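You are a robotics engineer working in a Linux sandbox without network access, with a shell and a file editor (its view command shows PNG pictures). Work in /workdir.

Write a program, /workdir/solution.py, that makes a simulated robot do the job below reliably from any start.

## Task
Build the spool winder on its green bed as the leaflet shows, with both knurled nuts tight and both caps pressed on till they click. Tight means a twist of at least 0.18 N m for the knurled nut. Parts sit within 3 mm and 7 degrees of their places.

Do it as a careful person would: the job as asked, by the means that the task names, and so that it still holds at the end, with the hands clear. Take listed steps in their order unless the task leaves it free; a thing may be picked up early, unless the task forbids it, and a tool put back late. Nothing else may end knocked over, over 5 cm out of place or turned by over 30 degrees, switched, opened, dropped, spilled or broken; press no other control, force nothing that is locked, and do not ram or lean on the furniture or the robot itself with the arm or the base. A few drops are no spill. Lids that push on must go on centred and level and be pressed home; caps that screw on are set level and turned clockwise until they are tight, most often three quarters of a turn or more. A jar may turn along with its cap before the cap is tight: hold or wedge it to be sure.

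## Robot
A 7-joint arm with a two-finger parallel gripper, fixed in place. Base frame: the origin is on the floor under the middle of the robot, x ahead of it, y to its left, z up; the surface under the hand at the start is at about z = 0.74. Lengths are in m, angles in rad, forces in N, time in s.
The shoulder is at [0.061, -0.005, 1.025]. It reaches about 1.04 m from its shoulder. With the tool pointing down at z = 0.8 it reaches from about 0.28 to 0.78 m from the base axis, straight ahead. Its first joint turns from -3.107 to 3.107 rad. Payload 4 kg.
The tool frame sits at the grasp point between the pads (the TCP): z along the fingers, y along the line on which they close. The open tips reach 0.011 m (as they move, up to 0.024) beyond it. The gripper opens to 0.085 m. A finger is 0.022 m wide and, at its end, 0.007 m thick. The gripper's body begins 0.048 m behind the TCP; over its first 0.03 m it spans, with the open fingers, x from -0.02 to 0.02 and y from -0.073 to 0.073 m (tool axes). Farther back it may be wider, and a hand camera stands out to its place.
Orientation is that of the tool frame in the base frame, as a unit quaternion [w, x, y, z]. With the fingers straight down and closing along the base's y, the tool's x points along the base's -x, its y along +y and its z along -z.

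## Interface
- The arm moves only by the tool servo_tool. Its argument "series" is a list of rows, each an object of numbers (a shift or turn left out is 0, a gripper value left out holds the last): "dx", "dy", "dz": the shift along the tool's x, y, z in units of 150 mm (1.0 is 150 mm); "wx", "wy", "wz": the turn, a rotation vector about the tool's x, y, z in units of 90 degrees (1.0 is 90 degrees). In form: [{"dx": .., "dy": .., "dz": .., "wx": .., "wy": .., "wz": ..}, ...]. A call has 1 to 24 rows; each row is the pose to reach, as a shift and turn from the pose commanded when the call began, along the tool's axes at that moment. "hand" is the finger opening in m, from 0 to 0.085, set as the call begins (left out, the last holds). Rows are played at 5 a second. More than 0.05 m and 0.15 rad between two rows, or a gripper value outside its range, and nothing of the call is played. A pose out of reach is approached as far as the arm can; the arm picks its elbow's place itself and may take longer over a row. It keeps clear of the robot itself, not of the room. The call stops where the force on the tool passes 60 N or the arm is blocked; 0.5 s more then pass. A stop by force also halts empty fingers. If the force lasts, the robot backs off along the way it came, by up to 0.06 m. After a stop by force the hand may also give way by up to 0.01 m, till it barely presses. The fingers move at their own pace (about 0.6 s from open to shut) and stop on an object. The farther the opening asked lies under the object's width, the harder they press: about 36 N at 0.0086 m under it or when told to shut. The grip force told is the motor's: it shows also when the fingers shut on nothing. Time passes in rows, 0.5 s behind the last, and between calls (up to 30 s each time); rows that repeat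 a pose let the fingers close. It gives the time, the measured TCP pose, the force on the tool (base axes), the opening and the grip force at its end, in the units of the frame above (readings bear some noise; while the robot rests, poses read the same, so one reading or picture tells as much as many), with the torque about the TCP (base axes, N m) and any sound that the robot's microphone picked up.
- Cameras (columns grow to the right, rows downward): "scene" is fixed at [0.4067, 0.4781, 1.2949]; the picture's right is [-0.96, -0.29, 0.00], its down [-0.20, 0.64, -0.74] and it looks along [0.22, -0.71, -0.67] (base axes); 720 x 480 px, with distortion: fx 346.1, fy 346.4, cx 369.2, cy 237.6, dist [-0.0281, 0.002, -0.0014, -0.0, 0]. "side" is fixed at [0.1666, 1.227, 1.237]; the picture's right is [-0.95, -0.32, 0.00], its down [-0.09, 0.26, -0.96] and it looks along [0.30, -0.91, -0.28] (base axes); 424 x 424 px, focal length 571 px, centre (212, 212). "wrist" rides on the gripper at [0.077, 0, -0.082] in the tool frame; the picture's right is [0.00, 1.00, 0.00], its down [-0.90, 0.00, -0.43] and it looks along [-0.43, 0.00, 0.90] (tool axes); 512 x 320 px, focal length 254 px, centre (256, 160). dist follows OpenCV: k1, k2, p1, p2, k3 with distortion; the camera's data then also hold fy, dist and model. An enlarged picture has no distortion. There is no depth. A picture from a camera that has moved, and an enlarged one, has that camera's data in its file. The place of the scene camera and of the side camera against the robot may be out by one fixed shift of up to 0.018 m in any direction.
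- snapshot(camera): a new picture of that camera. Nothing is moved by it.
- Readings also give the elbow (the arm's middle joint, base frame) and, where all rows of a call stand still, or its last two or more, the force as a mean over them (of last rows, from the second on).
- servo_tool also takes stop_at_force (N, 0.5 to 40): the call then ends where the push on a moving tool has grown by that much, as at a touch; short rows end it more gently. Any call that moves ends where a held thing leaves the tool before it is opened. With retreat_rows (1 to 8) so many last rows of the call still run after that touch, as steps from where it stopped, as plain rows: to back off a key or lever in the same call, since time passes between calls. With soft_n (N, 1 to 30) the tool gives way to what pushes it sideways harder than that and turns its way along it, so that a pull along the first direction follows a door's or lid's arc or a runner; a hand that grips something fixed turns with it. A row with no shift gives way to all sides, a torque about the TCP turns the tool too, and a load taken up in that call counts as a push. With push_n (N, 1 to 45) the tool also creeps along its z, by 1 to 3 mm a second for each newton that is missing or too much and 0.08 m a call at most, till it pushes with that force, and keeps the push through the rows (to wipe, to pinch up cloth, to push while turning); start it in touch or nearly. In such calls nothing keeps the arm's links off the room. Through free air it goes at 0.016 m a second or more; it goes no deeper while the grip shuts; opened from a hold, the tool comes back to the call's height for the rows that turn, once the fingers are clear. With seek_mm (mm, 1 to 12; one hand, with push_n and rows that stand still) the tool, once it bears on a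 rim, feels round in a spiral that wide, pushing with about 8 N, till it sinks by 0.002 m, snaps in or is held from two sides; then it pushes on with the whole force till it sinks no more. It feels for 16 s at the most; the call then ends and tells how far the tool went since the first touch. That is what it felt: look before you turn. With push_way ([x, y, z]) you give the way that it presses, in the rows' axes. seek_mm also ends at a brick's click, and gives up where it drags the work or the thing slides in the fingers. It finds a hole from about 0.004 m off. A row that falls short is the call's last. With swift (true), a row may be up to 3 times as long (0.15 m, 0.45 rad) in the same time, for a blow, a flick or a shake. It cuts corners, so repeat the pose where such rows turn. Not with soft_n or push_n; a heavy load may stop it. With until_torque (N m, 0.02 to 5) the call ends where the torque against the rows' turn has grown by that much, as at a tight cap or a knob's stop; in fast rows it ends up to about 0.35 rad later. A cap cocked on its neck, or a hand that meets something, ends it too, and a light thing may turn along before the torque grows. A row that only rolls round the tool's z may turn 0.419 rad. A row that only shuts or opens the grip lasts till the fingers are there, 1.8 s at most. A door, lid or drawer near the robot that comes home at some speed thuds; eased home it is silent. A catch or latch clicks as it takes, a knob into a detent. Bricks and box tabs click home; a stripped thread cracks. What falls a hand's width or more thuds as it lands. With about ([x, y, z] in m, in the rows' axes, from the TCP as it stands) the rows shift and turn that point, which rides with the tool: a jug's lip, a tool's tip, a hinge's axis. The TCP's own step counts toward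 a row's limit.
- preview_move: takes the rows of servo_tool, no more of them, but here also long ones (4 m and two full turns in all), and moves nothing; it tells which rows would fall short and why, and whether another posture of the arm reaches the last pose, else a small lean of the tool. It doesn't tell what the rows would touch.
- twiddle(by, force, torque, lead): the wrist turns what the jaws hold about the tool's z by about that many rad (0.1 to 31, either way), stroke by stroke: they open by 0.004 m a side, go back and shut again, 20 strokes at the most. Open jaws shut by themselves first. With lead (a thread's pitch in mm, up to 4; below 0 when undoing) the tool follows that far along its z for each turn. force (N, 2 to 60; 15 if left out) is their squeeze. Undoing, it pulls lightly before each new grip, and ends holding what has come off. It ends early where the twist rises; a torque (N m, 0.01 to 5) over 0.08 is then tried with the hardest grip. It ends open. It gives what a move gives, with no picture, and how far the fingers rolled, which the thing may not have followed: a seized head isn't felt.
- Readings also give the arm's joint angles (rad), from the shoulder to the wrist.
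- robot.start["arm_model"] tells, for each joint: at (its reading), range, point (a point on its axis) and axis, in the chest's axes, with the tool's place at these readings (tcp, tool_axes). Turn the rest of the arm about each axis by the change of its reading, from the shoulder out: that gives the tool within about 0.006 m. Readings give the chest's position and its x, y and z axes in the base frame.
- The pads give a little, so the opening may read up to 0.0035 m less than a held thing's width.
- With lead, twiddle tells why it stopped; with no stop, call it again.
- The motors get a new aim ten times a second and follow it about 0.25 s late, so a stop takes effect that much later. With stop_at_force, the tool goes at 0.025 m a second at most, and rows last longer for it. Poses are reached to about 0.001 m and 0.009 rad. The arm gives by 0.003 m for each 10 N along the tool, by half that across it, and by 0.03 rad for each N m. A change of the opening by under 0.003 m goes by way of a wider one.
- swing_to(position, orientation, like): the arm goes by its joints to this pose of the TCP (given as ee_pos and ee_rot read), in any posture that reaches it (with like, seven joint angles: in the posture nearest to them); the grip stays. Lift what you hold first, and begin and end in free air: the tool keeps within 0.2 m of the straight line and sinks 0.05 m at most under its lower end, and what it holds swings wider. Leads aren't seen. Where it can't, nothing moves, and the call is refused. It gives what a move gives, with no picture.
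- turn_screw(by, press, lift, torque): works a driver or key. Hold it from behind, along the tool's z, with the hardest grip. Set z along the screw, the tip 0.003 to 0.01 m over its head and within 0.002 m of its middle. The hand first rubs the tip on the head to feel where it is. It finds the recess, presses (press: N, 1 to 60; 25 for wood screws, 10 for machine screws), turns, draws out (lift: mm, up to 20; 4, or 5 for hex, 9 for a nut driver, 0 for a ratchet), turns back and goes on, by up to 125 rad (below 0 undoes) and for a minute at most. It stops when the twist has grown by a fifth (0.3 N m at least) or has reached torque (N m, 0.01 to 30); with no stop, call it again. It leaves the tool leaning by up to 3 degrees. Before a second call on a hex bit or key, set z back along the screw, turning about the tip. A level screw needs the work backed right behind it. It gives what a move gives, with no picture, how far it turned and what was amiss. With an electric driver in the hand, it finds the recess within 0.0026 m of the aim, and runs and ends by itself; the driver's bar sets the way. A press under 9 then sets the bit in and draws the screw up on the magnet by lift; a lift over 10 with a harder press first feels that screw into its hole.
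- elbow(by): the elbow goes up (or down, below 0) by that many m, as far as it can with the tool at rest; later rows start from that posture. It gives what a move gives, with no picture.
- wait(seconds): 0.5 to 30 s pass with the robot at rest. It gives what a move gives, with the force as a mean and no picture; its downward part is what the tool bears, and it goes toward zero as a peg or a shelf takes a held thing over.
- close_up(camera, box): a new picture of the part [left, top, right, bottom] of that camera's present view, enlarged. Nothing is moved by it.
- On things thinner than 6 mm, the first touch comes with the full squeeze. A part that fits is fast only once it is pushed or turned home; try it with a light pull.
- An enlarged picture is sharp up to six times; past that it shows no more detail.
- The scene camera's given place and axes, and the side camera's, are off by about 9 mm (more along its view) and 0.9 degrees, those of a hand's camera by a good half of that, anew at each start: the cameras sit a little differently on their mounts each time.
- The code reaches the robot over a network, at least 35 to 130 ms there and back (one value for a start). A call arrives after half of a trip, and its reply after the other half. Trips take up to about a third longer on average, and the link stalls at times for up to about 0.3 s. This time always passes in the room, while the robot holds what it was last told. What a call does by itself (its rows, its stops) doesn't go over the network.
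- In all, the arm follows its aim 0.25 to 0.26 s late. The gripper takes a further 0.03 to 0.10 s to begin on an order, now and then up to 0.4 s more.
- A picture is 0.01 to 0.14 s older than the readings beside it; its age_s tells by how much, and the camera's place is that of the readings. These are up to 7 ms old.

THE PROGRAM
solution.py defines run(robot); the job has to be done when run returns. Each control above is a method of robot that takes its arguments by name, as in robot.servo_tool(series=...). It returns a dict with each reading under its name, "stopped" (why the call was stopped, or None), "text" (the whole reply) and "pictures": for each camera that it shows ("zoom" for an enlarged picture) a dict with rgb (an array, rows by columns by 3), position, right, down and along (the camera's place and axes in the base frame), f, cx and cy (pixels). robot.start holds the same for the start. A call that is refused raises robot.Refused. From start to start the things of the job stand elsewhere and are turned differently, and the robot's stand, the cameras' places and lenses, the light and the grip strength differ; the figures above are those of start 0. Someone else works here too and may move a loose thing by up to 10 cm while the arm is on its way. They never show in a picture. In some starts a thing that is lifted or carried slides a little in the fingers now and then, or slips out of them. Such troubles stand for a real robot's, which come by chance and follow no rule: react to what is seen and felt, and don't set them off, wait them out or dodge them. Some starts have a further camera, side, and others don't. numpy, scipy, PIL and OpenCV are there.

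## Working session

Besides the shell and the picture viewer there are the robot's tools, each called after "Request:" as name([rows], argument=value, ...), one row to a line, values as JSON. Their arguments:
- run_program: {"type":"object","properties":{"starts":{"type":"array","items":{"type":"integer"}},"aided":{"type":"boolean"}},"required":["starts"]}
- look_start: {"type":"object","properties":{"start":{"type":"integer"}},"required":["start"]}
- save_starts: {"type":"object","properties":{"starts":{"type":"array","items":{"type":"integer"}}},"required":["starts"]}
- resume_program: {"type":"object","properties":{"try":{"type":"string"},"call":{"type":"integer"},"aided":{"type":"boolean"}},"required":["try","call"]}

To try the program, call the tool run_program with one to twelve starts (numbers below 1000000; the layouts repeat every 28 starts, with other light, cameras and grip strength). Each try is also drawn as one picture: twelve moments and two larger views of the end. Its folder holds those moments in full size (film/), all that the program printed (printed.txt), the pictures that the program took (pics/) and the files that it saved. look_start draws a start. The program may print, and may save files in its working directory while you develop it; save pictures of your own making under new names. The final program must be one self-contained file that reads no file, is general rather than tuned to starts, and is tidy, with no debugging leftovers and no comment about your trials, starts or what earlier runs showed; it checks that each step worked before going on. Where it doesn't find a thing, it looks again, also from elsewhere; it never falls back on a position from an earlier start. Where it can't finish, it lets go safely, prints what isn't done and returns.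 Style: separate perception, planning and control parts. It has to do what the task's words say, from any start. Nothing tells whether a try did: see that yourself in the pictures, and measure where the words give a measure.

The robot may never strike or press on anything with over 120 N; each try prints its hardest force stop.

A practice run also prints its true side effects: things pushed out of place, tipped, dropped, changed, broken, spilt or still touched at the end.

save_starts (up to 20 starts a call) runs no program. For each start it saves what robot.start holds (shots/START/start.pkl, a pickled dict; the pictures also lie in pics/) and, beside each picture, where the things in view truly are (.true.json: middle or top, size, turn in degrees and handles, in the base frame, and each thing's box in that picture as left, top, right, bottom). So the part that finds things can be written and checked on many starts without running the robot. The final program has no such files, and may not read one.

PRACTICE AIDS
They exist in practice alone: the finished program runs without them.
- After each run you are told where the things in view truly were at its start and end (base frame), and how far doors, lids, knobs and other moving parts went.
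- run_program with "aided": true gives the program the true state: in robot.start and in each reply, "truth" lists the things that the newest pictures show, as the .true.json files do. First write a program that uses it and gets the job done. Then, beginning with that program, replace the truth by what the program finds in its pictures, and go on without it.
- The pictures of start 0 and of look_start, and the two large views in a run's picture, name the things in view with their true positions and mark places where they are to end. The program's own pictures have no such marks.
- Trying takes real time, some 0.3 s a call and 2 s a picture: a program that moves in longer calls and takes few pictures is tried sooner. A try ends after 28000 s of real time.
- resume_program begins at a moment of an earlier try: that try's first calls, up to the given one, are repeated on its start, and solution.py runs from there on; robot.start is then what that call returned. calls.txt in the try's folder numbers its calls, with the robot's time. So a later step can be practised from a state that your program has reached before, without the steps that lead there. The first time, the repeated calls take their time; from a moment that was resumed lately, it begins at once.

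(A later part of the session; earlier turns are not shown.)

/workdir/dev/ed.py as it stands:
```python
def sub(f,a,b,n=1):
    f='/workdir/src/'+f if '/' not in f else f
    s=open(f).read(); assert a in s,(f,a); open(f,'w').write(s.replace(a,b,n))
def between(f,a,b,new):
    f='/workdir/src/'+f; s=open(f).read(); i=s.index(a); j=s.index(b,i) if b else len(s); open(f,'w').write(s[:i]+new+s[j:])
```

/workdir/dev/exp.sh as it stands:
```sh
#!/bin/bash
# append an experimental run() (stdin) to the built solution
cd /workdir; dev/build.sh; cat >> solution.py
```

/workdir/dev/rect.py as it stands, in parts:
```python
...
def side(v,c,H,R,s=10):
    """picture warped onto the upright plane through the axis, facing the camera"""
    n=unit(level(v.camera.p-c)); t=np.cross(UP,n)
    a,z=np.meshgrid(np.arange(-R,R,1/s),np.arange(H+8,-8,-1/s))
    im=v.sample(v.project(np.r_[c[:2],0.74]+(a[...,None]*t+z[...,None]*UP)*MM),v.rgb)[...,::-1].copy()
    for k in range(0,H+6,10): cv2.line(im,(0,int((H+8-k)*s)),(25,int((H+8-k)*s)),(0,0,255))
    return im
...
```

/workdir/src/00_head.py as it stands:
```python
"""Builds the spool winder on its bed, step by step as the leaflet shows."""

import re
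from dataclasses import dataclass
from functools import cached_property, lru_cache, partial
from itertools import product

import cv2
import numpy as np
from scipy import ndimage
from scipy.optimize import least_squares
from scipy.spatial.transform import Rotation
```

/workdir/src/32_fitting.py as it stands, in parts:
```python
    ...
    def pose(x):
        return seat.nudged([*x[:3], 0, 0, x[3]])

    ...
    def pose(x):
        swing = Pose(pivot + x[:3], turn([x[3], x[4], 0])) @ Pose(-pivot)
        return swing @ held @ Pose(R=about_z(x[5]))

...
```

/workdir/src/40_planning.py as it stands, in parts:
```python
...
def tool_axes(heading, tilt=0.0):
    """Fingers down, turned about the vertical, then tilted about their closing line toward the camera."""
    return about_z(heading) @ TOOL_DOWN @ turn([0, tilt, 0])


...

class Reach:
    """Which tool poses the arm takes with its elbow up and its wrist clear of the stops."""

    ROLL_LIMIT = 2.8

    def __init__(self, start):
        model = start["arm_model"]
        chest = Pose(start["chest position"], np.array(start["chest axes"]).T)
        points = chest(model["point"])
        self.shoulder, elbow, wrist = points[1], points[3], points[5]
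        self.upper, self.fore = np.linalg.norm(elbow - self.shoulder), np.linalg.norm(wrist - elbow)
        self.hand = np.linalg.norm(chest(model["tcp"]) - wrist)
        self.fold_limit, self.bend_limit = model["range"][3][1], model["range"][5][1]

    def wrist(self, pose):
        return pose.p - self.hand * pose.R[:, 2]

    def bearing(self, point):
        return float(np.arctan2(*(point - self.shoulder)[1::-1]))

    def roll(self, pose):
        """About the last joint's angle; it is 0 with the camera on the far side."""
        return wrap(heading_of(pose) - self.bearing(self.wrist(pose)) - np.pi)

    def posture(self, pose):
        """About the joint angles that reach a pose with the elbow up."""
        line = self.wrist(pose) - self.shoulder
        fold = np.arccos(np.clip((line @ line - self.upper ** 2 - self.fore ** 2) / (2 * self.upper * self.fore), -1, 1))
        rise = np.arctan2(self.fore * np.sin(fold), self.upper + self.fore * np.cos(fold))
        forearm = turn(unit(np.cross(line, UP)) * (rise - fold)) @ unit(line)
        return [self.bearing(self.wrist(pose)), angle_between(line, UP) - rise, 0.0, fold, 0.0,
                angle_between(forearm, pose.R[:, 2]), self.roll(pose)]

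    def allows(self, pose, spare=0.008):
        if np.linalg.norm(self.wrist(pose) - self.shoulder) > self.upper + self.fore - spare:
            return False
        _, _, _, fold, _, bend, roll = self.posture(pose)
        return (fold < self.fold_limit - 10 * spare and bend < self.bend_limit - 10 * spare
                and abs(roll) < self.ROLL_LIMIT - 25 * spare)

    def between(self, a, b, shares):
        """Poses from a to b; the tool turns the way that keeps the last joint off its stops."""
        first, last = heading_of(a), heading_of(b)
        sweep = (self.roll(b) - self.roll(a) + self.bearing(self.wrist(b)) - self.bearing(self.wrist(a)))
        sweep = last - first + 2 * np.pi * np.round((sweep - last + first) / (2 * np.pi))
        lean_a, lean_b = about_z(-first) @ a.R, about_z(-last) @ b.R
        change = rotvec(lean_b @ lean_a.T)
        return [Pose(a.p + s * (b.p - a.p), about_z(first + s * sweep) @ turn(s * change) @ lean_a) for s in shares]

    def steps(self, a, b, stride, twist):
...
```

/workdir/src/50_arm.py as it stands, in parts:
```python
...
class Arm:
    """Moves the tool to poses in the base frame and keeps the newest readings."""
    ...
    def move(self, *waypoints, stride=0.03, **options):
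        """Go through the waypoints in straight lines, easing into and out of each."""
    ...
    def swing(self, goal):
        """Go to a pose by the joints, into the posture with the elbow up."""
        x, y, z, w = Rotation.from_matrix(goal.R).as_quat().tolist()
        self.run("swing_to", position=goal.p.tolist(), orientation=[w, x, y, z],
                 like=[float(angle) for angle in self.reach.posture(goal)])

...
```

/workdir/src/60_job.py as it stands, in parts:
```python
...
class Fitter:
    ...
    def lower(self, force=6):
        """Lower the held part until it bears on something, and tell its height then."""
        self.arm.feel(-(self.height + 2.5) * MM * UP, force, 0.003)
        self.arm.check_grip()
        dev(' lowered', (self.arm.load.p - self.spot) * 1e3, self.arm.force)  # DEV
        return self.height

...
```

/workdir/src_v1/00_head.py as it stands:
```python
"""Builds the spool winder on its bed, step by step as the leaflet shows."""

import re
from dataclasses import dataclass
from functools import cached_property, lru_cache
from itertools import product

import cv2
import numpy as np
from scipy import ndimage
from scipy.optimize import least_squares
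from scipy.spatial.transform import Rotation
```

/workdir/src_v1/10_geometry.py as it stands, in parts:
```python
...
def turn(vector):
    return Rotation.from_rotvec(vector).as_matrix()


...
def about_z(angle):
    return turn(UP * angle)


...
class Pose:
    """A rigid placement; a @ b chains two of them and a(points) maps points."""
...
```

View /workdir/runs/022_start3/film.png

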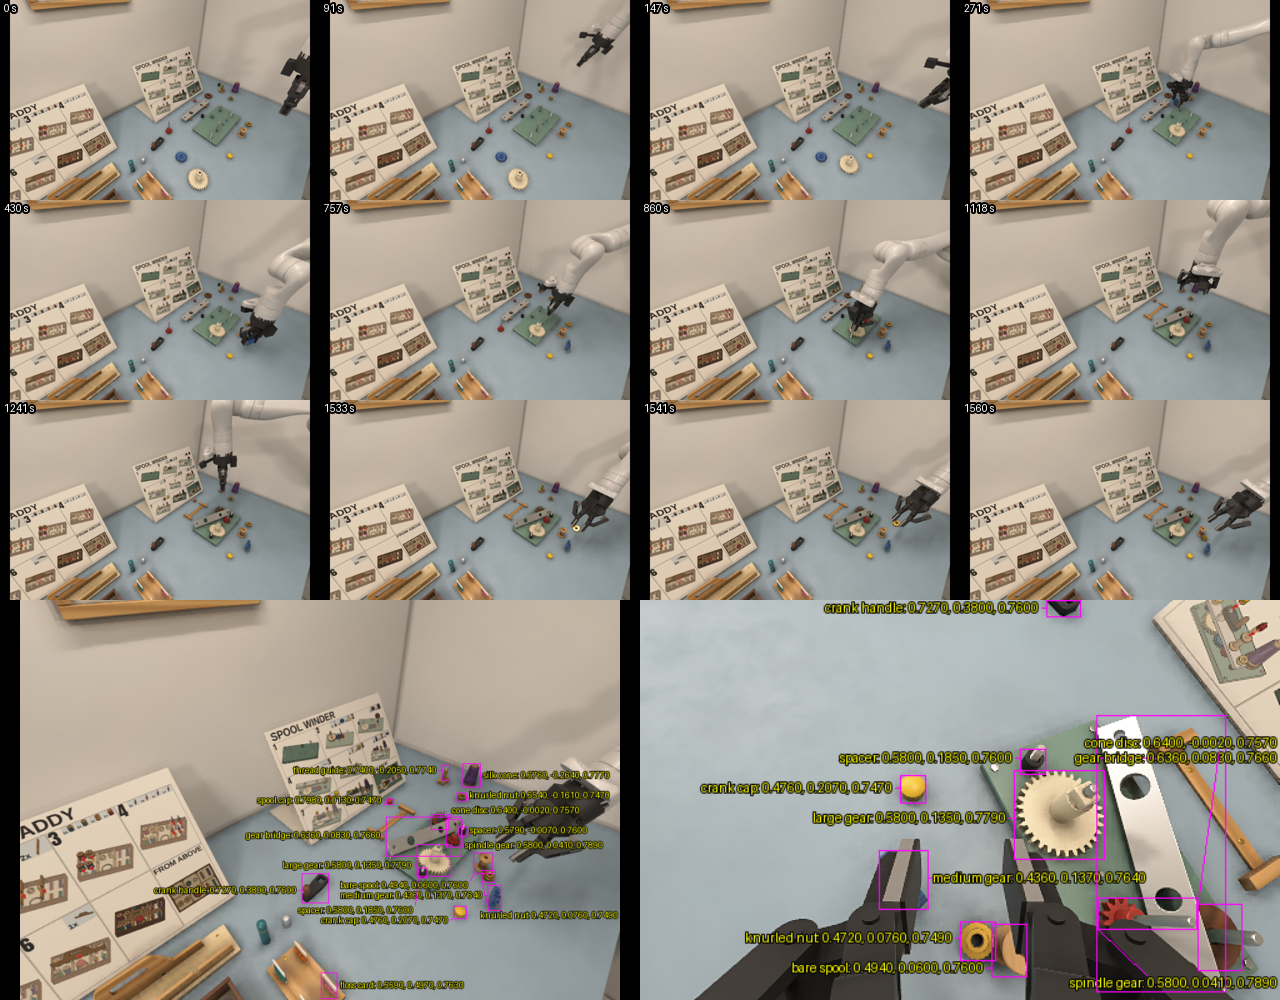

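```bash
cd /workdir; python3 - <<'EOF'
exec(open('/workdir/dev/ed.py').read())
between('40_planning.py','class Reach:','    def between(','''class Reach:
    """Which tool poses the arm takes with its elbow up, its joints clear of the stops and no two axes in line."""

    ROLL_LIMIT = 2.8

    def __init__(self, start):
        model = start["arm_model"]
        chest = Pose(start["chest position"], np.array(start["chest axes"]).T)
        points = chest(model["point"])
        self.shoulder, elbow, wrist = points[1], points[3], points[5]
        self.upper, self.fore = np.linalg.norm(elbow - self.shoulder), np.linalg.norm(wrist - elbow)
        self.hand = np.linalg.norm(chest(model["tcp"]) - wrist)
        self.fold_limit, self.bend_limit = model["range"][3][1], model["range"][5][1]

    def wrist(self, pose):
        return pose.p - self.hand * pose.R[:, 2]

    def bearing(self, point):
        return float(np.arctan2(*(point - self.shoulder)[1::-1]))

    def posture(self, pose):
        """The joint angles that reach a pose with the elbow up."""
        x, y, z = self.wrist(pose) - self.shoulder
        cosine = (x * x + y * y + z * z - self.upper ** 2 - self.fore ** 2) / (2 * self.upper * self.fore)
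        fold, bearing = math.acos(min(1, max(-1, cosine))), math.atan2(y, x)
        lean = math.atan2(math.hypot(x, y), z) - math.atan2(self.fore * math.sin(fold), self.upper + self.fore * math.cos(fold))
        hand = (about_z(bearing) @ turn([0, lean + fold, 0])).T @ pose.R
        return [bearing, lean, 0.0, fold, -math.atan2(hand[1, 2], hand[0, 2]), math.acos(min(1, max(-1, hand[2, 2]))),
                math.atan2(hand[2, 1], hand[2, 0])]

    def roll(self, pose):
        """The last joint's angle; it is 0 with the camera on the far side."""
        return self.posture(pose)[6]

    def allows(self, pose, spare=0.008):
        if np.linalg.norm(self.wrist(pose) - self.shoulder) > self.upper + self.fore - spare:
            return False
        _, lean, _, fold, twist, bend, roll = self.posture(pose)
        return (lean > 0.1 + 8 * spare and fold < self.fold_limit - 0.1 - 10 * spare and abs(twist) < 1.9 - 25 * spare
                and 0.15 + 10 * spare < bend < self.bend_limit - 10 * spare and abs(roll) < self.ROLL_LIMIT - 25 * spare)

''')
sub('00_head.py','import re\n','import math\nimport re\n')
EOF
rm dev/hook.json; dev/exp.sh <<'EOF'
def run(robot):
    arm=Arm(robot); R=arm.reach
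    def show(tag):
        r=arm.reply; e=np.array(r['elbow'])-R.shoulder; b=R.bearing(R.wrist(arm.tool))
        print(tag,'t%.1f'%r['clock'],np.round(r['joint angles'],2),np.round(R.posture(arm.tool),2),'side %.3f'%(e@about_z(b)[:,1]),np.round((arm.tool.p-arm.aim.p)*1e3,1),[l for l in r['text'].split('\n') if 'elbow' in l.lower()][-1][:90])
    def up():
        aim=arm.aim; arm.run('elbow',by=0.3); arm.aim=aim; show('  up')
    arm.swing(Pose([0.52,0.05,0.98],tool_axes(np.pi))); show('swing')
    for p,h,t in [((0.5,0.1,0.92),300,0),((0.5,0.0,0.92),60,0),((0.45,0.1,0.9),180,0),((0.5,0.1,0.88),270,52),((0.5,0.1,0.88),225,52),((0.5,0.1,0.9),180,-35),((0.5,0.1,0.9),110,-35),((0.55,0.1,0.92),180,0)]:
        g=Pose(p,tool_axes(*np.radians([h,t]))); ok=R.allows(g)
        print(h,t,ok,all(R.allows(q,0.002) for q in R.between(arm.aim,g,np.linspace(0,1,20))))
        if ok: arm.move(g); show('move'); up()
    up()
EOF
```

```text
(no output)
```

Request:
run_program(starts=[3], aided=true)

```text
start 3: the program ran to its end; ended at 59 s after 19 calls; force stops 0; side effects: none; picture: runs/023_start3/film.png
truly, at the start (base frame, m): large gear middle [0.512, 0.374, 0.767], turned -83.0 degrees; medium gear middle [0.613, 0.352, 0.748], turned -133.0 degrees; spindle gear middle [0.743, 0.292, 0.777], turned 88.0 degrees; gear bridge middle [0.74, 0.08, 0.756], turned -90.0 degrees; spacer middle [0.689, 0.093, 0.748], turned -14.0 degrees; spacer middle [0.789, -0.256, 0.748], turned 55.0 degrees; crank handle middle [0.727, 0.38, 0.76], turned 100.0 degrees; bare spool middle [0.49, 0.065, 0.76], turned 68.0 degrees; thread guide middle [0.74, -0.205, 0.774], turned -90.0 degrees; cone disc middle [0.769, -0.09, 0.745], turned -156.0 degrees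; silk cone middle [0.676, -0.264, 0.777], turned -144.0 degrees; knurled nut middle [0.654, -0.161, 0.747], turned -120.0 degrees; knurled nut middle [0.49, -0.022, 0.747], turned 61.0 degrees; crank cap middle [0.476, 0.207, 0.747], turned 62.0 degrees; spool cap middle [0.798, 0.013, 0.747], turned -132.0 degrees
truly, at the end (base frame, m): large gear middle [0.512, 0.374, 0.767], turned -83.0 degrees; medium gear middle [0.613, 0.352, 0.748], turned -133.0 degrees; spindle gear middle [0.743, 0.292, 0.777], turned 88.0 degrees; gear bridge middle [0.74, 0.08, 0.756], turned -90.0 degrees; spacer middle [0.689, 0.093, 0.748], turned -14.0 degrees; spacer middle [0.789, -0.256, 0.748], turned 55.0 degrees; crank handle middle [0.727, 0.38, 0.76], turned 100.0 degrees; bare spool middle [0.49, 0.065, 0.76], turned 68.0 degrees; thread guide middle [0.74, -0.205, 0.774], turned -90.0 degrees; cone disc middle [0.769, -0.09, 0.745], turned -156.0 degrees; silk cone middle [0.676, -0.264, 0.777], turned -144.0 degrees; knurled nut middle [0.654, -0.161, 0.747], turned -120.0 degrees; knurled nut middle [0.49, -0.022, 0.747], turned 61.0 degrees; crank cap middle [0.476, 0.207, 0.747], turned 62.0 degrees; spool cap middle [0.798, 0.013, 0.747], turned -132.0 degrees; spool winder leaflet middle [0.924, 0.092, 0.873], turned -90.0 degrees
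00 0 True True
move t14.4 [-0.11  0.52 -0.5   1.68  0.29  1.02  1.6 ] [0.24 0.46 0.   1.68 0.01 0.99 1.85] side -0.074 [-0.2  0.3  0.2] elbow: [0.2649, -0.0316, 1.3945]
  up t15.6 [-0.    0.49 -0.34  1.68  0.19  1.    1.69] [0.24 0.46 0.   1.68 0.01 0.99 1.85] side -0.048 [-0.2  0.  -0.2] elbow: [0.2521, -0.0079, 1.3962]
60 0 True True
move t26.3 [ 0.51  0.51  0.75  1.75 -0.39  1.04 -1.72] [ 0.01  0.44  0.    1.72  0.01  0.97 -2.12] side 0.098 [-0.2 -0.9  0. ] elbow: [0.2462, 0.095, 1.3912]
  up t28.2 [ 0.13  0.44  0.19  1.73 -0.09  0.97 -2.01] [ 0.01  0.44  0.    1.72  0.01  0.97 -2.12] side 0.023 [ 0.  -0.8  0.2] elbow: [0.2377, 0.0204, 1.4042]
180 0 True True
move t34.3 [-0.    0.43 -0.35  1.87  0.2   0.88 -0.45] [ 0.27  0.4   0.    1.87  0.01  0.87 -0.28] side -0.046 [ 0.1  0.3 -0.6] elbow: [0.2358, -0.0039, 1.4081]
  up t35.1 [-0.    0.43 -0.35  1.87  0.2   0.88 -0.45] [ 0.27  0.4   0.    1.87  0.01  0.86 -0.28] side -0.046 [ 0.1  0.3 -0.5] elbow: [0.2358, -0.0039, 1.4081]
270 52 True True
move t39.7 [-0.97  0.88 -1.15  2.06  0.28  0.42  1.08] [-0.22  0.52  0.    2.08 -1.1   0.79  2.35] side -0.218 [0. 0. 0.] elbow: [0.234, -0.268, 1.2996]
  up t43.1 [-0.51  0.55 -0.37  2.07 -0.92  0.64  2.2 ] [-0.22  0.52  0.    2.08 -1.1   0.79  2.35] side -0.062 [0.  0.1 0.2] elbow: [0.2505, -0.1111, 1.3851]
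225 52 False False
180 -35 True True
move t48.0 [ 0.36  0.95  0.48  1.06 -0.37  1.82  0.08] [ 0.17  0.93  0.    1.04 -0.1   1.77 -0.15] side 0.067 [ 0.3  0.2 -0.6] elbow: [0.3822, 0.1174, 1.2672]
  up t49.1 [ 0.32  0.94  0.37  1.06 -0.3   1.8   0.03] [ 0.17  0.93  0.    1.03 -0.1   1.78 -0.15] side 0.050 [0.1 0.4 0.5] elbow: [0.3863, 0.101, 1.2719]
110 -35 True True
move t52.7 [ 0.19  0.72  0.54  1.6  -0.83  1.44 -0.57] [-0.12  0.68  0.    1.58 -0.57  1.25 -0.81] side 0.089 [-0.1 -0.6 -0.1] elbow: [0.335, 0.0502, 1.3402]
  up t53.7 [ 0.12  0.7   0.42  1.59 -0.77  1.4  -0.62] [-0.12  0.68  0.    1.58 -0.57  1.25 -0.81] side 0.066 [-0.2 -0.6  0. ] elbow: [0.3358, 0.0276, 1.3448]
180 0 True True
move t57.7 [ 0.39  0.57  0.31  1.52 -0.19  1.09 -0.03] [ 0.21  0.57  0.    1.49 -0.    1.08 -0.2 ] side 0.043 [-0.1  0.   0.1] elbow: [0.2729, 0.0839, 1.3754]
  up t58.6 [ 0.39  0.57  0.31  1.52 -0.19  1.09 -0.04] [ 0.21  0.57  0.    1.49 -0.    1.08 -0.21] side 0.043 [-0.1  0.1  0.3] elbow: [0.2729, 0.0839, 1.3754]
  up t59.4 [ 0.39  0.57  0.31  1.52 -0.19  1.09 -0.04] [ 0.21  0.57  0.    1.49 -0.    1.08 -0.21] side 0.043 [-0.1  0.1  0.3] elbow: [0.2729, 0.0839, 1.3754]
```

```bash
cd /workdir; grep -h "STUDY\|DROP\|FAILED" runs/022_start13/log.txt | cut -c1-150; python3 - <<'EOF'
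import cv2, numpy as np
ims=[cv2.imread('/workdir/runs/022_start3/study%04d.jpg'%n) for n in (182,587,631,645)]
cv2.imwrite('/tmp/m.png',cv2.resize(np.vstack(ims),None,fx=0.8,fy=0.8,interpolation=cv2.INTER_AREA))
EOF
```

```text
[134 #80] DROP large gear [0.49 0.17 0.83]
[161 #97] STUDY large gear score 0.15 [489. 165. 767.] lean 0 err[ 0 -1  0] y0 t0
[180 #104] STUDY large gear score -0.02 [181. 226. 767.] lean 115 err[-308   60    0] y67 t0
[256 #145] DROP medium gear [0.67 0.36 0.83]
[312 #170] STUDY medium gear score 0.65 [663. 365. 763.] lean 90 err[-1  0 -1] y0 t90
[387 #207] STUDY medium gear score 0.67 [479.  18. 764.] lean 90 err[0 0 0] y-1 t90
[452 #240] STUDY medium gear score 0.69 [480.  17. 764.] lean 90 err[ 0 -1  0] y-4 t90
[516 #273] STUDY medium gear score 0.67 [480.  18. 764.] lean 90 err[ 0 -1  0] y-0 t90
[576 #305] STUDY medium gear score 0.68 [480.  16. 764.] lean 90 err[ 0 -1  0] y0 t90
[637 #339] STUDY medium gear score 0.67 [479.  17. 764.] lean 90 err[ 0 -1  0] y0 t90
[700 #374] STUDY medium gear score 0.66 [480.  17. 764.] lean 90 err[ 0 -1  0] y0 t90
[739 #395] FAILED medium gear the medium gear could not be fitted
[764 #411] DROP spindle gear [0.57 0.05 0.83]
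[795 #429] STUDY medium gear score 0.67 [481.  20. 764.] lean 90 err[0 0 0] y0 t90
[817 #437] STUDY spindle gear score 0.52 [462.  90. 751.] lean 101 err[ 1 -1  0] y-2 t102
[969 #521] FAILED spacer the spacer could not be fitted
[1050 #567] DROP spacer [0.49 0.08 0.83]
[1130 #618] DROP cone disc [ 0.7  -0.05  0.83]
[1202 #666] DROP gear bridge [0.58 0.09 0.87]
[1230 #682] STUDY gear bridge score 0.54 [579.  89. 776.] lean 7 err[ 0 -1  0] y-0 t7
[1308 #727] DROP knurled nut [0.53 0.08 0.83]
[1349 #747] STUDY knurled nut score 0.61 [530.  88. 752.] lean 91 err[ 0 -1  0] y0 t90
[1894 #898] FAILED thread guide the thread guide could not be fitted
```

View /tmp/m.png

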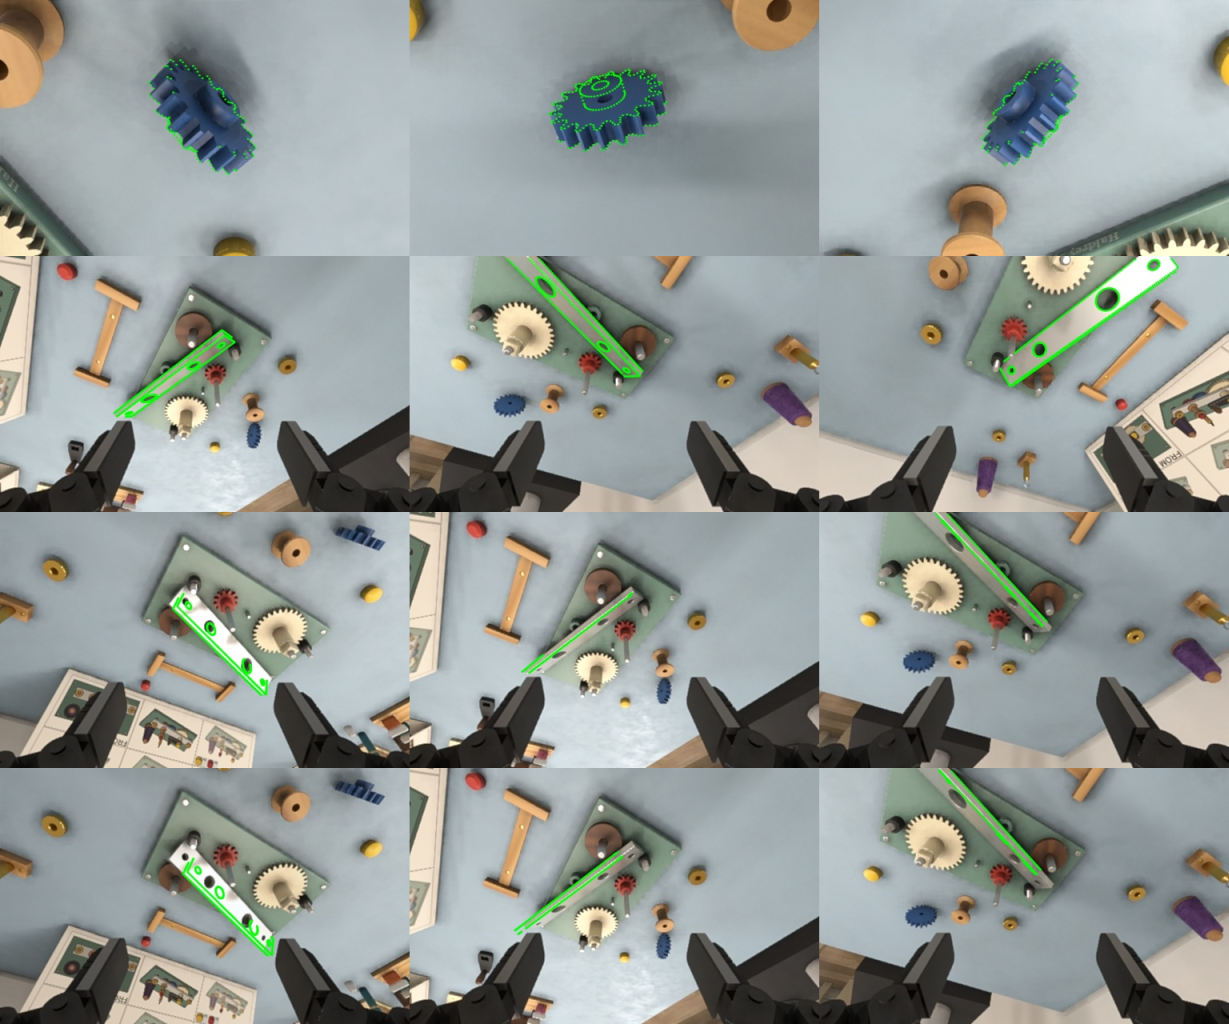

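```bash
cd /workdir; wc -l src/*.py dev/*.py; cat dev/build.sh
```

```text
    14 src/00_head.py
    88 src/10_geometry.py
    16 src/15_hand.py
   154 src/20_shapes.py
   162 src/25_kit.py
   173 src/30_view.py
    99 src/32_fitting.py
   116 src/33_fallen.py
   253 src/34_finding.py
   398 src/40_planning.py
   169 src/50_arm.py
   171 src/55_scout.py
   405 src/60_job.py
    30 dev/bedfit0.py
    64 dev/bedfit1.py
    44 dev/data.py
   111 dev/devtools.py
    56 dev/dims.py
    20 dev/drop_run.py
     5 dev/ed.py
    78 dev/lib0.py
    14 dev/mont.py
    47 dev/plan_all.py
    24 dev/rect.py
    15 dev/t1.py
    14 dev/tab.py
    20 dev/tab2.py
  2760 total
#!/bin/bash
cd /workdir
if [ "$1" = final ]; then cat src/*.py | grep -v '# DEV$' > solution.py
else cat src/*.py > solution.py; echo >> solution.py; cat dev/devtools.py >> solution.py; fi
python3 -c "import runpy; runpy.run_path('solution.py')"
```

```bash
cd /workdir; cat src/00_head.py src/10_geometry.py src/15_hand.py src/20_shapes.py src/25_kit.py
```

```text
"""Builds the spool winder on its bed, step by step as the leaflet shows."""

import math
import re
from dataclasses import dataclass
from functools import cached_property, lru_cache, partial
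from itertools import product

import cv2
import numpy as np
from scipy import ndimage
from scipy.optimize import least_squares
from scipy.spatial.transform import Rotation

# ---------------------------------------------------------------------------
# Geometry
# ---------------------------------------------------------------------------

MM = 1e-3
UP = np.array([0.0, 0.0, 1.0])
TABLE = 0.74


def turn(vector):
    return Rotation.from_rotvec(vector).as_matrix()


def rotvec(matrix):
    return Rotation.from_matrix(matrix).as_rotvec()


def about_z(angle):
    return turn(UP * angle)


def unit(vector):
    return vector / np.maximum(np.linalg.norm(vector, axis=-1, keepdims=True), 1e-12)


def wrap(angle, period=2 * np.pi):
    return (angle + period / 2) % period - period / 2


def level(vector):
    return np.array([vector[0], vector[1], 0.0])


def angle_between(a, b):
    return float(np.arctan2(np.linalg.norm(np.cross(a, b)), np.dot(a, b)))


def swing_onto(a, b):
    """The least rotation that takes direction a to direction b."""
    return turn(unit(np.cross(a, b)) * angle_between(a, b))


def box_surface(low, high, spacing):
    axes = [np.linspace(a, b, max(2, int(np.ceil((b - a) / spacing)) + 1)) for a, b in zip(low, high)]
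    grid = np.stack(np.meshgrid(*axes, indexing="ij"), -1).reshape(-1, 3)
    return grid[((grid == np.array(low)) | (grid == np.array(high))).any(1)]


class Pose:
    """A rigid placement; a @ b chains two of them and a(points) maps points."""

    def __init__(self, p=(0, 0, 0), R=None):
        self.p = np.array(p, float)
        self.R = np.eye(3) if R is None else np.array(R, float)

    def __call__(self, points):
        return np.asarray(points, float) @ self.R.T + self.p

    def __matmul__(self, other):
        return Pose(self(other.p), self.R @ other.R)

    def inverse(self):
        return Pose(-self.R.T @ self.p, self.R.T)

    def shifted(self, shift):
        return Pose(self.p + shift, self.R)

    def leaned(self, vector, centre):
        """Turned about a point by that rotation vector."""
        return Pose(centre, turn(vector)) @ self.shifted(-centre)

    def turned(self, angle, centre=None):
        """Turned about the vertical through `centre`, or in place."""
        return self.leaned(angle * UP, self.p if centre is None else centre)

    def nudged(self, twist):
        """Shifted by twist[:3] and turned in place by twist[3:], in the outer axes."""
        return Pose(self.p + twist[:3], turn(twist[3:6]) @ self.R)

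    @property
    def yaw(self):
        return float(np.arctan2(self.R[1, 0], self.R[0, 0]))

    @property
    def lean(self):
        return angle_between(self.R[:, 2], UP)


def tip_reach(opening):
    """How far the finger tips stand beyond the TCP."""
    return np.sqrt(0.057 ** 2 - ((opening - 0.011) / 2) ** 2) - 0.0328


def finger_boxes(opening):
    """Corner pairs of boxes, in the tool's frame, round the pads and the links behind them."""
    half, tip = opening / 2, tip_reach(opening)
    boxes = [((-0.011, half, tip - 0.019), (0.011, half + 0.009, tip)),
             ((-0.011, half, tip - 0.038), (0.011, half + 0.014, tip - 0.019)),
             ((-0.020, half, tip - 0.062), (0.020, half + 0.032, tip - 0.038))]
    mirror = np.array([1, -1, 1])
    return [(np.minimum(side * low, side * high), np.maximum(side * low, side * high))
            for low, high in np.array(boxes) for side in (1, mirror)]


# ---------------------------------------------------------------------------
# Perception: shapes
# ---------------------------------------------------------------------------

class Solid:
    """An upright prism or frustum (given in mm), or a hole of that form.

    The outline is a radius or a polygon that is star-shaped about `at`. Rims named in
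    `creases` ("top", "foot") show as edges even where they are not on the silhouette.
    """

    def __init__(self, outline, foot, top, taper=1.0, at=(0, 0), hole=False, creases=("top",)):
        self.round = np.isscalar(outline)
        self.foot, self.top, self.taper = foot * MM, top * MM, taper
        self.at, self.hole, self.creases = np.array(at) * MM, hole, creases
        if self.round:
            self.radius = outline * MM
            angles = np.linspace(0, 2 * np.pi, int(np.clip(5 * outline, 20, 72)), endpoint=False)
            spokes = np.stack([np.cos(angles), np.sin(angles)], 1)
            self.rim, self.along = self.radius * spokes, spokes[:, ::-1] * [-1, 1]
        else:
            corners = np.array(outline, float) * MM
            self.outline = cv2.convexHull(corners.astype(np.float32))[:, 0].astype(float)
            self.rim, self.along = self._sample(corners, 2 * MM)
            dense = np.concatenate([corners, self._sample(corners, 0.3 * MM)[0]])
            self.bearings = np.linspace(-np.pi, np.pi, 1441)
            self.radii = np.interp(self.bearings, np.arctan2(dense[:, 1], dense[:, 0]),
                                   np.linalg.norm(dense, axis=1), period=2 * np.pi)
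            self.radius = self.radii.max()

    @staticmethod
    def _sample(corners, spacing):
        points, along = [], []
        for a, b in zip(corners, np.roll(corners, -1, 0)):
            count = max(1, int(round(np.linalg.norm(b - a) / spacing)))
            points += [a + (b - a) * (k + 0.5) / count for k in range(count)]
            along += [unit(b - a)] * count
        return np.array(points), np.array(along)

    @cached_property
    def corners(self):
        """Points on both rims that span the solid."""
        rim = self.rim[::max(1, len(self.rim) // 24)] if self.round else self.outline
        return np.concatenate([np.c_[self.at + rim * scale, np.full(len(rim), z)]
                               for z, scale in ((self.foot, 1.0), (self.top, self.taper))])

    def contains(self, points, margin):
        flat, z = points[..., :2] - self.at, points[..., 2]
        radius = self.radius
        if not self.round:
            bearing = np.arctan2(flat[..., 1], flat[..., 0])
            radius = self.radii[((bearing + np.pi) * (720 / np.pi) + 0.5).astype(int)]
        radius = radius * (1 + (self.taper - 1) * (z - self.foot) / (self.top - self.foot))
        return ((np.hypot(flat[..., 0], flat[..., 1]) < radius - margin)
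                & (z >= self.foot + np.minimum(margin, 0)) & (z <= self.top - np.minimum(margin, 0)))

    def curves(self, eye):
        """Points, tangents and crease flags of both rims and of the sides' outline."""
        curves = []
        for name, z, scale in (("foot", self.foot, 1.0), ("top", self.top, self.taper)):
            if name in self.creases or not self.hole:
                points = np.c_[self.at + self.rim * scale, np.full(len(self.rim), z)]
                curves.append((points, np.c_[self.along, np.zeros(len(points))], name in self.creases))
        height = self.top - self.foot
        if self.round and not self.hole and height >= 3 * MM:
            flat = eye[:2] - self.at
            at_eye = self.radius * (1 + (self.taper - 1) * (eye[2] - self.foot) / height)
            if abs(at_eye) < np.linalg.norm(flat):
                count = int(height / (1.5 * MM))
                share = ((np.arange(count) + 0.5) / count)[:, None]
                for side in (-1, 1):
                    bearing = np.arctan2(flat[1], flat[0]) + side * np.arccos(at_eye / np.linalg.norm(flat))
                    spoke = self.radius * np.array([np.cos(bearing), np.sin(bearing)])
                    a, b = np.r_[self.at + spoke, self.foot], np.r_[self.at + spoke * self.taper, self.top]
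                    curves.append((a + share * (b - a), np.tile(unit(b - a), (count, 1)), True))
        return curves


class Ring(Solid):
    """An upright ring of wire whose axis is x."""

    def __init__(self, height, radius, wire):
        super().__init__(rectangle(2 * wire, 2 * (radius + wire)), height - radius, height + radius + wire)
        angles = np.linspace(-0.9, np.pi + 0.9, 40)
        spokes = np.stack([0 * angles, np.cos(angles), np.sin(angles)], 1)
        self.middle, self.loop, self.wire = height * MM, radius * MM, wire * MM
        self.core, self.run = UP * self.middle + self.loop * spokes, np.cross([1, 0, 0], spokes)

    def contains(self, points, margin):
        outward = np.hypot(points[..., 1], points[..., 2] - self.middle) - self.loop
        return np.hypot(outward, points[..., 0]) < self.wire - margin

    def curves(self, eye):
        out = self.wire * unit(np.cross(self.run, eye - self.core))
        return [(self.core + side * out, self.run, False) for side in (-1, 1)]


class Shape:
    """A union of solids less its holes, standing on z = 0."""

    RAY_STEPS = MM * np.r_[0.5, 1, 1.5, np.arange(2, 12, 1.0), np.arange(12, 90, 3.0)]

    def __init__(self, *solids):
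        self.solids = solids
        self.height = max(s.top for s in solids if not s.hole)
        self.hull = np.concatenate([s.corners for s in solids if not s.hole])
        self.radius = np.linalg.norm(self.hull[:, :2], axis=1).max()
        self.middle = (self.hull.min(0) + self.hull.max(0)) / 2
        self.size = np.ptp(self.hull, axis=0).max()

    def bodies(self, pose):
        """The corners of convex bodies that cover the shape."""
        return [pose(solid.corners) for solid in self.solids if not solid.hole]

    @cached_property
    def skin(self):
        """Points all round the rims."""
        return np.concatenate([self.hull] + [np.c_[s.at + s.rim[::4], np.full(len(s.rim[::4]), s.foot)]
                                             for s in self.solids if not s.hole and not s.round])

    def contains(self, points, margin=0.12 * MM):
        inside = np.zeros(points.shape[:-1], bool)
        for solid in self.solids:
            if not solid.hole:
                inside |= solid.contains(points, margin)
        for solid in self.solids:
            if solid.hole:
                inside &= ~solid.contains(points, -margin)
        return inside

    def contour(self, eye):
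        """Points and tangents of the edges that show from `eye` (in the shape's frame)."""
        curves = [curve for solid in self.solids for curve in solid.curves(eye)]
        points = np.concatenate([c[0] for c in curves])
        tangents = np.concatenate([c[1] for c in curves])
        crease = np.concatenate([np.full(len(c[0]), c[2]) for c in curves])
        rays = unit(eye - points)[:, None]
        covered = self.contains(points[:, None] + rays * self.RAY_STEPS[:, None]).any(1)
        backed = self.contains(points[:, None] - rays * self.RAY_STEPS[:6, None]).any(1)
        shown = ~covered & (crease | ~backed)
        return points[shown], tangents[shown]


def rectangle(length, width):
    return [(length / 2, -width / 2), (length / 2, width / 2), (-length / 2, width / 2), (-length / 2, -width / 2)]


def cogs(count, root, tip, root_share, tip_share):
    """The outline of a gear with a tooth on the x axis; shares are parts of the pitch."""
    corners = ((root, -root_share), (tip, -tip_share), (tip, tip_share), (root, root_share))
    angles = [(radius, 2 * np.pi * (k + share / 2) / count) for k in range(count) for radius, share in corners]
    return [(radius * np.cos(angle), radius * np.sin(angle)) for radius, angle in angles]


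# ---------------------------------------------------------------------------
# The kit. Lengths in mm; the bed's frame stands on the table under the large
# gear's pin, with x along the row of pins.
# ---------------------------------------------------------------------------

BED_TOP = 12
PINS = {  # x, y, height over the bed, radius, radius of the flat top
    "left stud": (-51, 0, 32, 4.0, 3.0), "axle": (0, 0, 62, 3.7, 2.8), "idler pin": (58, 0, 14.8, 2.7, 1.85),
    "spindle pin": (94.4, 0, 19.8, 2.7, 1.85), "right stud": (143, 0, 32, 4.0, 3.0),
    "cone pin": (136.9, 60.9, 44.7, 4.7, 3.2),
}
SOCKET = (67, 66.8)
BOLTS = ((-60, -31), (171.1, -31), (171.1, 81.9), (-60, 79.9))
PLATE = Solid(rectangle(249, 129), 0, BED_TOP, at=(55.5, 25))
SOCKET_SOLIDS = (Solid(8.7, BED_TOP, BED_TOP + 13.7, at=SOCKET),
                 Solid(4.8, BED_TOP, BED_TOP + 13.7, at=SOCKET, hole=True))
BOLT_SOLIDS = tuple(Solid(3.45, BED_TOP, BED_TOP + 2, at=at) for at in BOLTS)
BED_PINS = Shape(*SOCKET_SOLIDS, *(Solid(r, BED_TOP, BED_TOP + h, at=(x, y)) for x, y, h, r, _ in PINS.values()))
BED = Shape(PLATE, *BED_PINS.solids, *BOLT_SOLIDS)
BED_MARKS = Shape(*SOCKET_SOLIDS, *(Solid(3.45, BED_TOP + 1.8, BED_TOP + 2, at=at) for at in BOLTS),
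                  *(Solid(r, BED_TOP + h - 0.1, BED_TOP + h, at=(x, y)) for x, y, h, _, r in PINS.values()))
BED_MIDDLE = np.array([*PLATE.at, 0.0])

PAINTS = {  # mean and spread of log red/green, log blue/green and log brightness, against the table's
    "table": ((0, 0, -0.1), (0.02, 0.02, 0.35)), "green": ((-0.06, -0.14, -0.2), (0.04, 0.035, 0.3)),
    "white": ((0.1, -0.07, 0.2), (0.03, 0.03, 0.25)), "cream": ((0.12, -0.2, 0.1), (0.04, 0.045, 0.3)),
    "black": ((0.08, -0.05, -1.3), (0.07, 0.06, 0.45)), "brown": ((0.4, -0.29, -0.75), (0.07, 0.06, 0.25)),
    "tan": ((0.32, -0.39, -0.25), (0.04, 0.06, 0.3)), "gold": ((0.25, -0.78, -0.25), (0.08, 0.2, 0.4)),
    "red": ((0.82, -0.12, -0.6), (0.2, 0.06, 0.3)), "blue": ((-0.18, 0.26, -0.35), (0.08, 0.08, 0.3)),
    "purple": ((0.35, 0.35, -0.65), (0.08, 0.12, 0.3)),
}


@dataclass(eq=False)
class Grip:
    """A way to hold a part."""

    width: float                 # between the pads
    span: tuple                  # the heights between which the part has that width
    floor: float                 # height of the finger tips over the foot of the upright part
    closing: tuple = ()          # directions (degrees, the part's frame) in which the pads may close; else any
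    x: float = 0.0               # where along the part

    @property
    def approach(self):
        return min(self.width + 12, 85) * MM

    @property
    def released(self):
        return min(self.width + 9, 85) * MM


@dataclass(eq=False)
class Kind:
    """A sort of part: how it looks and how it is held."""

    name: str
    shape: Shape
    paints: tuple
    grips: tuple
    symmetry: int = 0            # times that it looks the same in a turn; 0 if it is round
    teeth: int = 0
    detail: Shape = None         # the small feature that tells its yaw
    bare: int = 0                # how many of its last solids are unpainted steel
    stand: Shape = None          # what it is laid out on
    rest: float = 0.0            # height of its foot over the table there
    most_tilt: float = 25.0      # degrees that the tool may lean when it is fitted
    play: float = 0.14           # radians by which it is turned to and fro to make it drop into place
    reversible: bool = False     # the same either way up
    topples: bool = False        # too slender to stand on the table

    @property
    def painted(self):
        return [s for s in self.shape.solids[:len(self.shape.solids) - self.bare] if not s.hole]


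def bore(radius, height, x=0.0):
    return Solid(radius, 0, height, at=(x, 0), hole=True)


def crank_plate():
    side = [(38.7, 4.4), (37.2, 7.7), (33.7, 9.3), (-7.2, 13.65), (-29.4, 13.65), (-32.9, 12.15), (-34.4, 8.65)]
    return Solid(side + [(x, -y) for x, y in side[::-1]], 0, 10.2, at=(20, 0))


BOTH = ("top", "foot")
DRIVE = Solid(rectangle(14.2, 14.2), 44.3, 54)
EYE = Ring(56.8, 5.9, 1.25)
LARGE_GEAR = Kind(
    "large gear",
    Shape(Solid(cogs(30, 33.2, 38.15, 0.64, 0.24), 0, 9), Solid(10.6, 9, 44.3, creases=BOTH), DRIVE, bore(4.25, 54)),
    ("cream",), (Grip(21.2, (20, 44), 20),), symmetry=2, teeth=30, detail=Shape(DRIVE))
MEDIUM_GEAR = Kind(
    "medium gear",
    Shape(Solid(cogs(18, 18.7, 23.65, 0.68, 0.2), 0, 9), Solid(8.55, 9, 15.1, creases=BOTH), bore(3.4, 15.1)),
    ("blue",), (Grip(47, (0, 9), 2, tuple(range(10, 180, 20))),), symmetry=18, teeth=18)
SPINDLE_GEAR = Kind(
    "spindle gear",
    Shape(Solid(cogs(12, 11.6, 16.4, 0.7, 0.21), 0, 9), Solid(6.7, 9, 24.5, creases=BOTH), Solid(3.4, 24.5, 73.2)),
    ("red",), (Grip(14, (12, 24), 12), Grip(6.8, (40, 60), 42)), symmetry=12, teeth=12, bare=1, play=0.2)
SPACER = Kind("spacer", Shape(Solid(8.2, 0, 16), bore(4.9, 16)), ("black",), (Grip(16.4, (1, 15), 3),),
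              reversible=True)
CONE_DISC = Kind("cone disc", Shape(Solid(23.7, 0, 9.8), bore(5.95, 9.8)), ("brown",), (Grip(47.4, (0, 10), 2),),
                 reversible=True)
BRIDGE = Kind(
    "gear bridge",
    Shape(Solid(rectangle(221.6, 33.6), 0, 8.2), bore(4.9, 8.2, -97), bore(11.9, 8.2, -46), bore(8.8, 8.2, 48.4),
          bore(4.9, 8.2, 97)),
    ("white",), tuple(Grip(33.6, (0, 8), -3, (90,), x) for x in (0, 20, -20)), symmetry=1,
    stand=Shape(*(Solid(rectangle(14, 54), 0, 12, at=(x, 0)) for x in (-70, 70))), rest=12, play=0.03,
    reversible=True)
NUT = Kind("knurled nut", Shape(Solid(8.5, 0, 4, creases=()), Solid(12.45, 4, 13.9), bore(5, 13.9)),
           ("gold",), (Grip(25, (4, 14), 4.5),), most_tilt=0)
GUIDE = Kind(
    "thread guide",
    Shape(Solid(4, 0, 12, creases=()), Solid(6.6, 12, 47.4, creases=("foot",)),
          Solid(6.6, 47.4, 51.1, 0.35, creases=()), EYE),
    ("gold",), (Grip(13.2, (24, 46), 24),), symmetry=2, detail=Shape(EYE), bare=1,
    stand=Shape(Solid(23, 0, 14)), rest=2, most_tilt=48, topples=True)
CRANK = Kind(
    "crank handle",
    Shape(crank_plate(), Solid(rectangle(15.7, 15.7), 0, 10.2, hole=True),
          Solid(6, 10.2, 32, 1.41, at=(48.1, 0), creases=()), Solid(8.48, 32, 39.5, 0.72, at=(48.1, 0), creases=())),
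    ("black", "brown"), (Grip(27.3, (0, 10), 2, (90,)), Grip(73.1, (0, 10), 2, (0,), 22.15)), symmetry=1)
SPOOL = Kind(
    "bare spool",
    Shape(Solid(14.9, 0, 3), Solid(8.4, 3, 37, creases=()), Solid(14.9, 37, 40.1, creases=()), bore(4.1, 40.1)),
    ("tan", "brown"), (Grip(29.8, (36, 41), 22),), reversible=True)
CONE = Kind(
    "silk cone",
    Shape(Solid(20.8, 0, 5, creases=()), Solid(20.7, 5, 65.5, 0.7, creases=()),
          Solid(9.6, 65.5, 73, 0.875, creases=("foot",))),
    ("purple", "tan"), (Grip(33, (48, 58), 48),))
CRANK_CAP = Kind("crank cap", Shape(Solid(10.4, 0, 11.9, creases=()), Solid(10.4, 11.9, 15.2, 0.57, creases=())),
                 ("gold",), (Grip(20.8, (1, 12), 3),), most_tilt=0)
SPOOL_CAP = Kind("spool cap", Shape(Solid(8.4, 0, 11.8, creases=()), Solid(8.4, 11.8, 14.9, 0.59, creases=())),
                 ("red",), (Grip(16.8, (1, 12), 3),), most_tilt=0)


@dataclass(eq=False)
class Seat:
    """Where a part belongs: its foot in the bed's frame, and the height at which it begins to slide on."""

    kind: Kind
    x: float
    y: float
    z: float
    entry: float
    fastening: str = "slide"


LEAFLET = (
    Seat(LARGE_GEAR, 0, 0, 0, 62), Seat(MEDIUM_GEAR, 58, 0, 0, 15), Seat(SPINDLE_GEAR, 94.4, 0, 0, 20),
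    Seat(SPACER, -51, 0, 0, 32), Seat(SPACER, 143, 0, 0, 32), Seat(CONE_DISC, 136.9, 60.9, 0, 45),
    Seat(BRIDGE, 46, 0, 16, 74),
    Seat(NUT, -51, 0, 24, 32, "screw"), Seat(NUT, 143, 0, 24, 32, "screw"), Seat(GUIDE, *SOCKET, 2, 14),
    Seat(CRANK, 0, 0, 44.3, 62), Seat(SPOOL, 94.4, 0, 24.5, 74), Seat(CONE, 136.9, 60.9, 10, 45),
    Seat(CRANK_CAP, 0, 0, 54.5, 62, "press"), Seat(SPOOL_CAP, 94.4, 0, 66.4, 74, "press"),
)
KINDS = tuple(dict.fromkeys(seat.kind for seat in LEAFLET))
```

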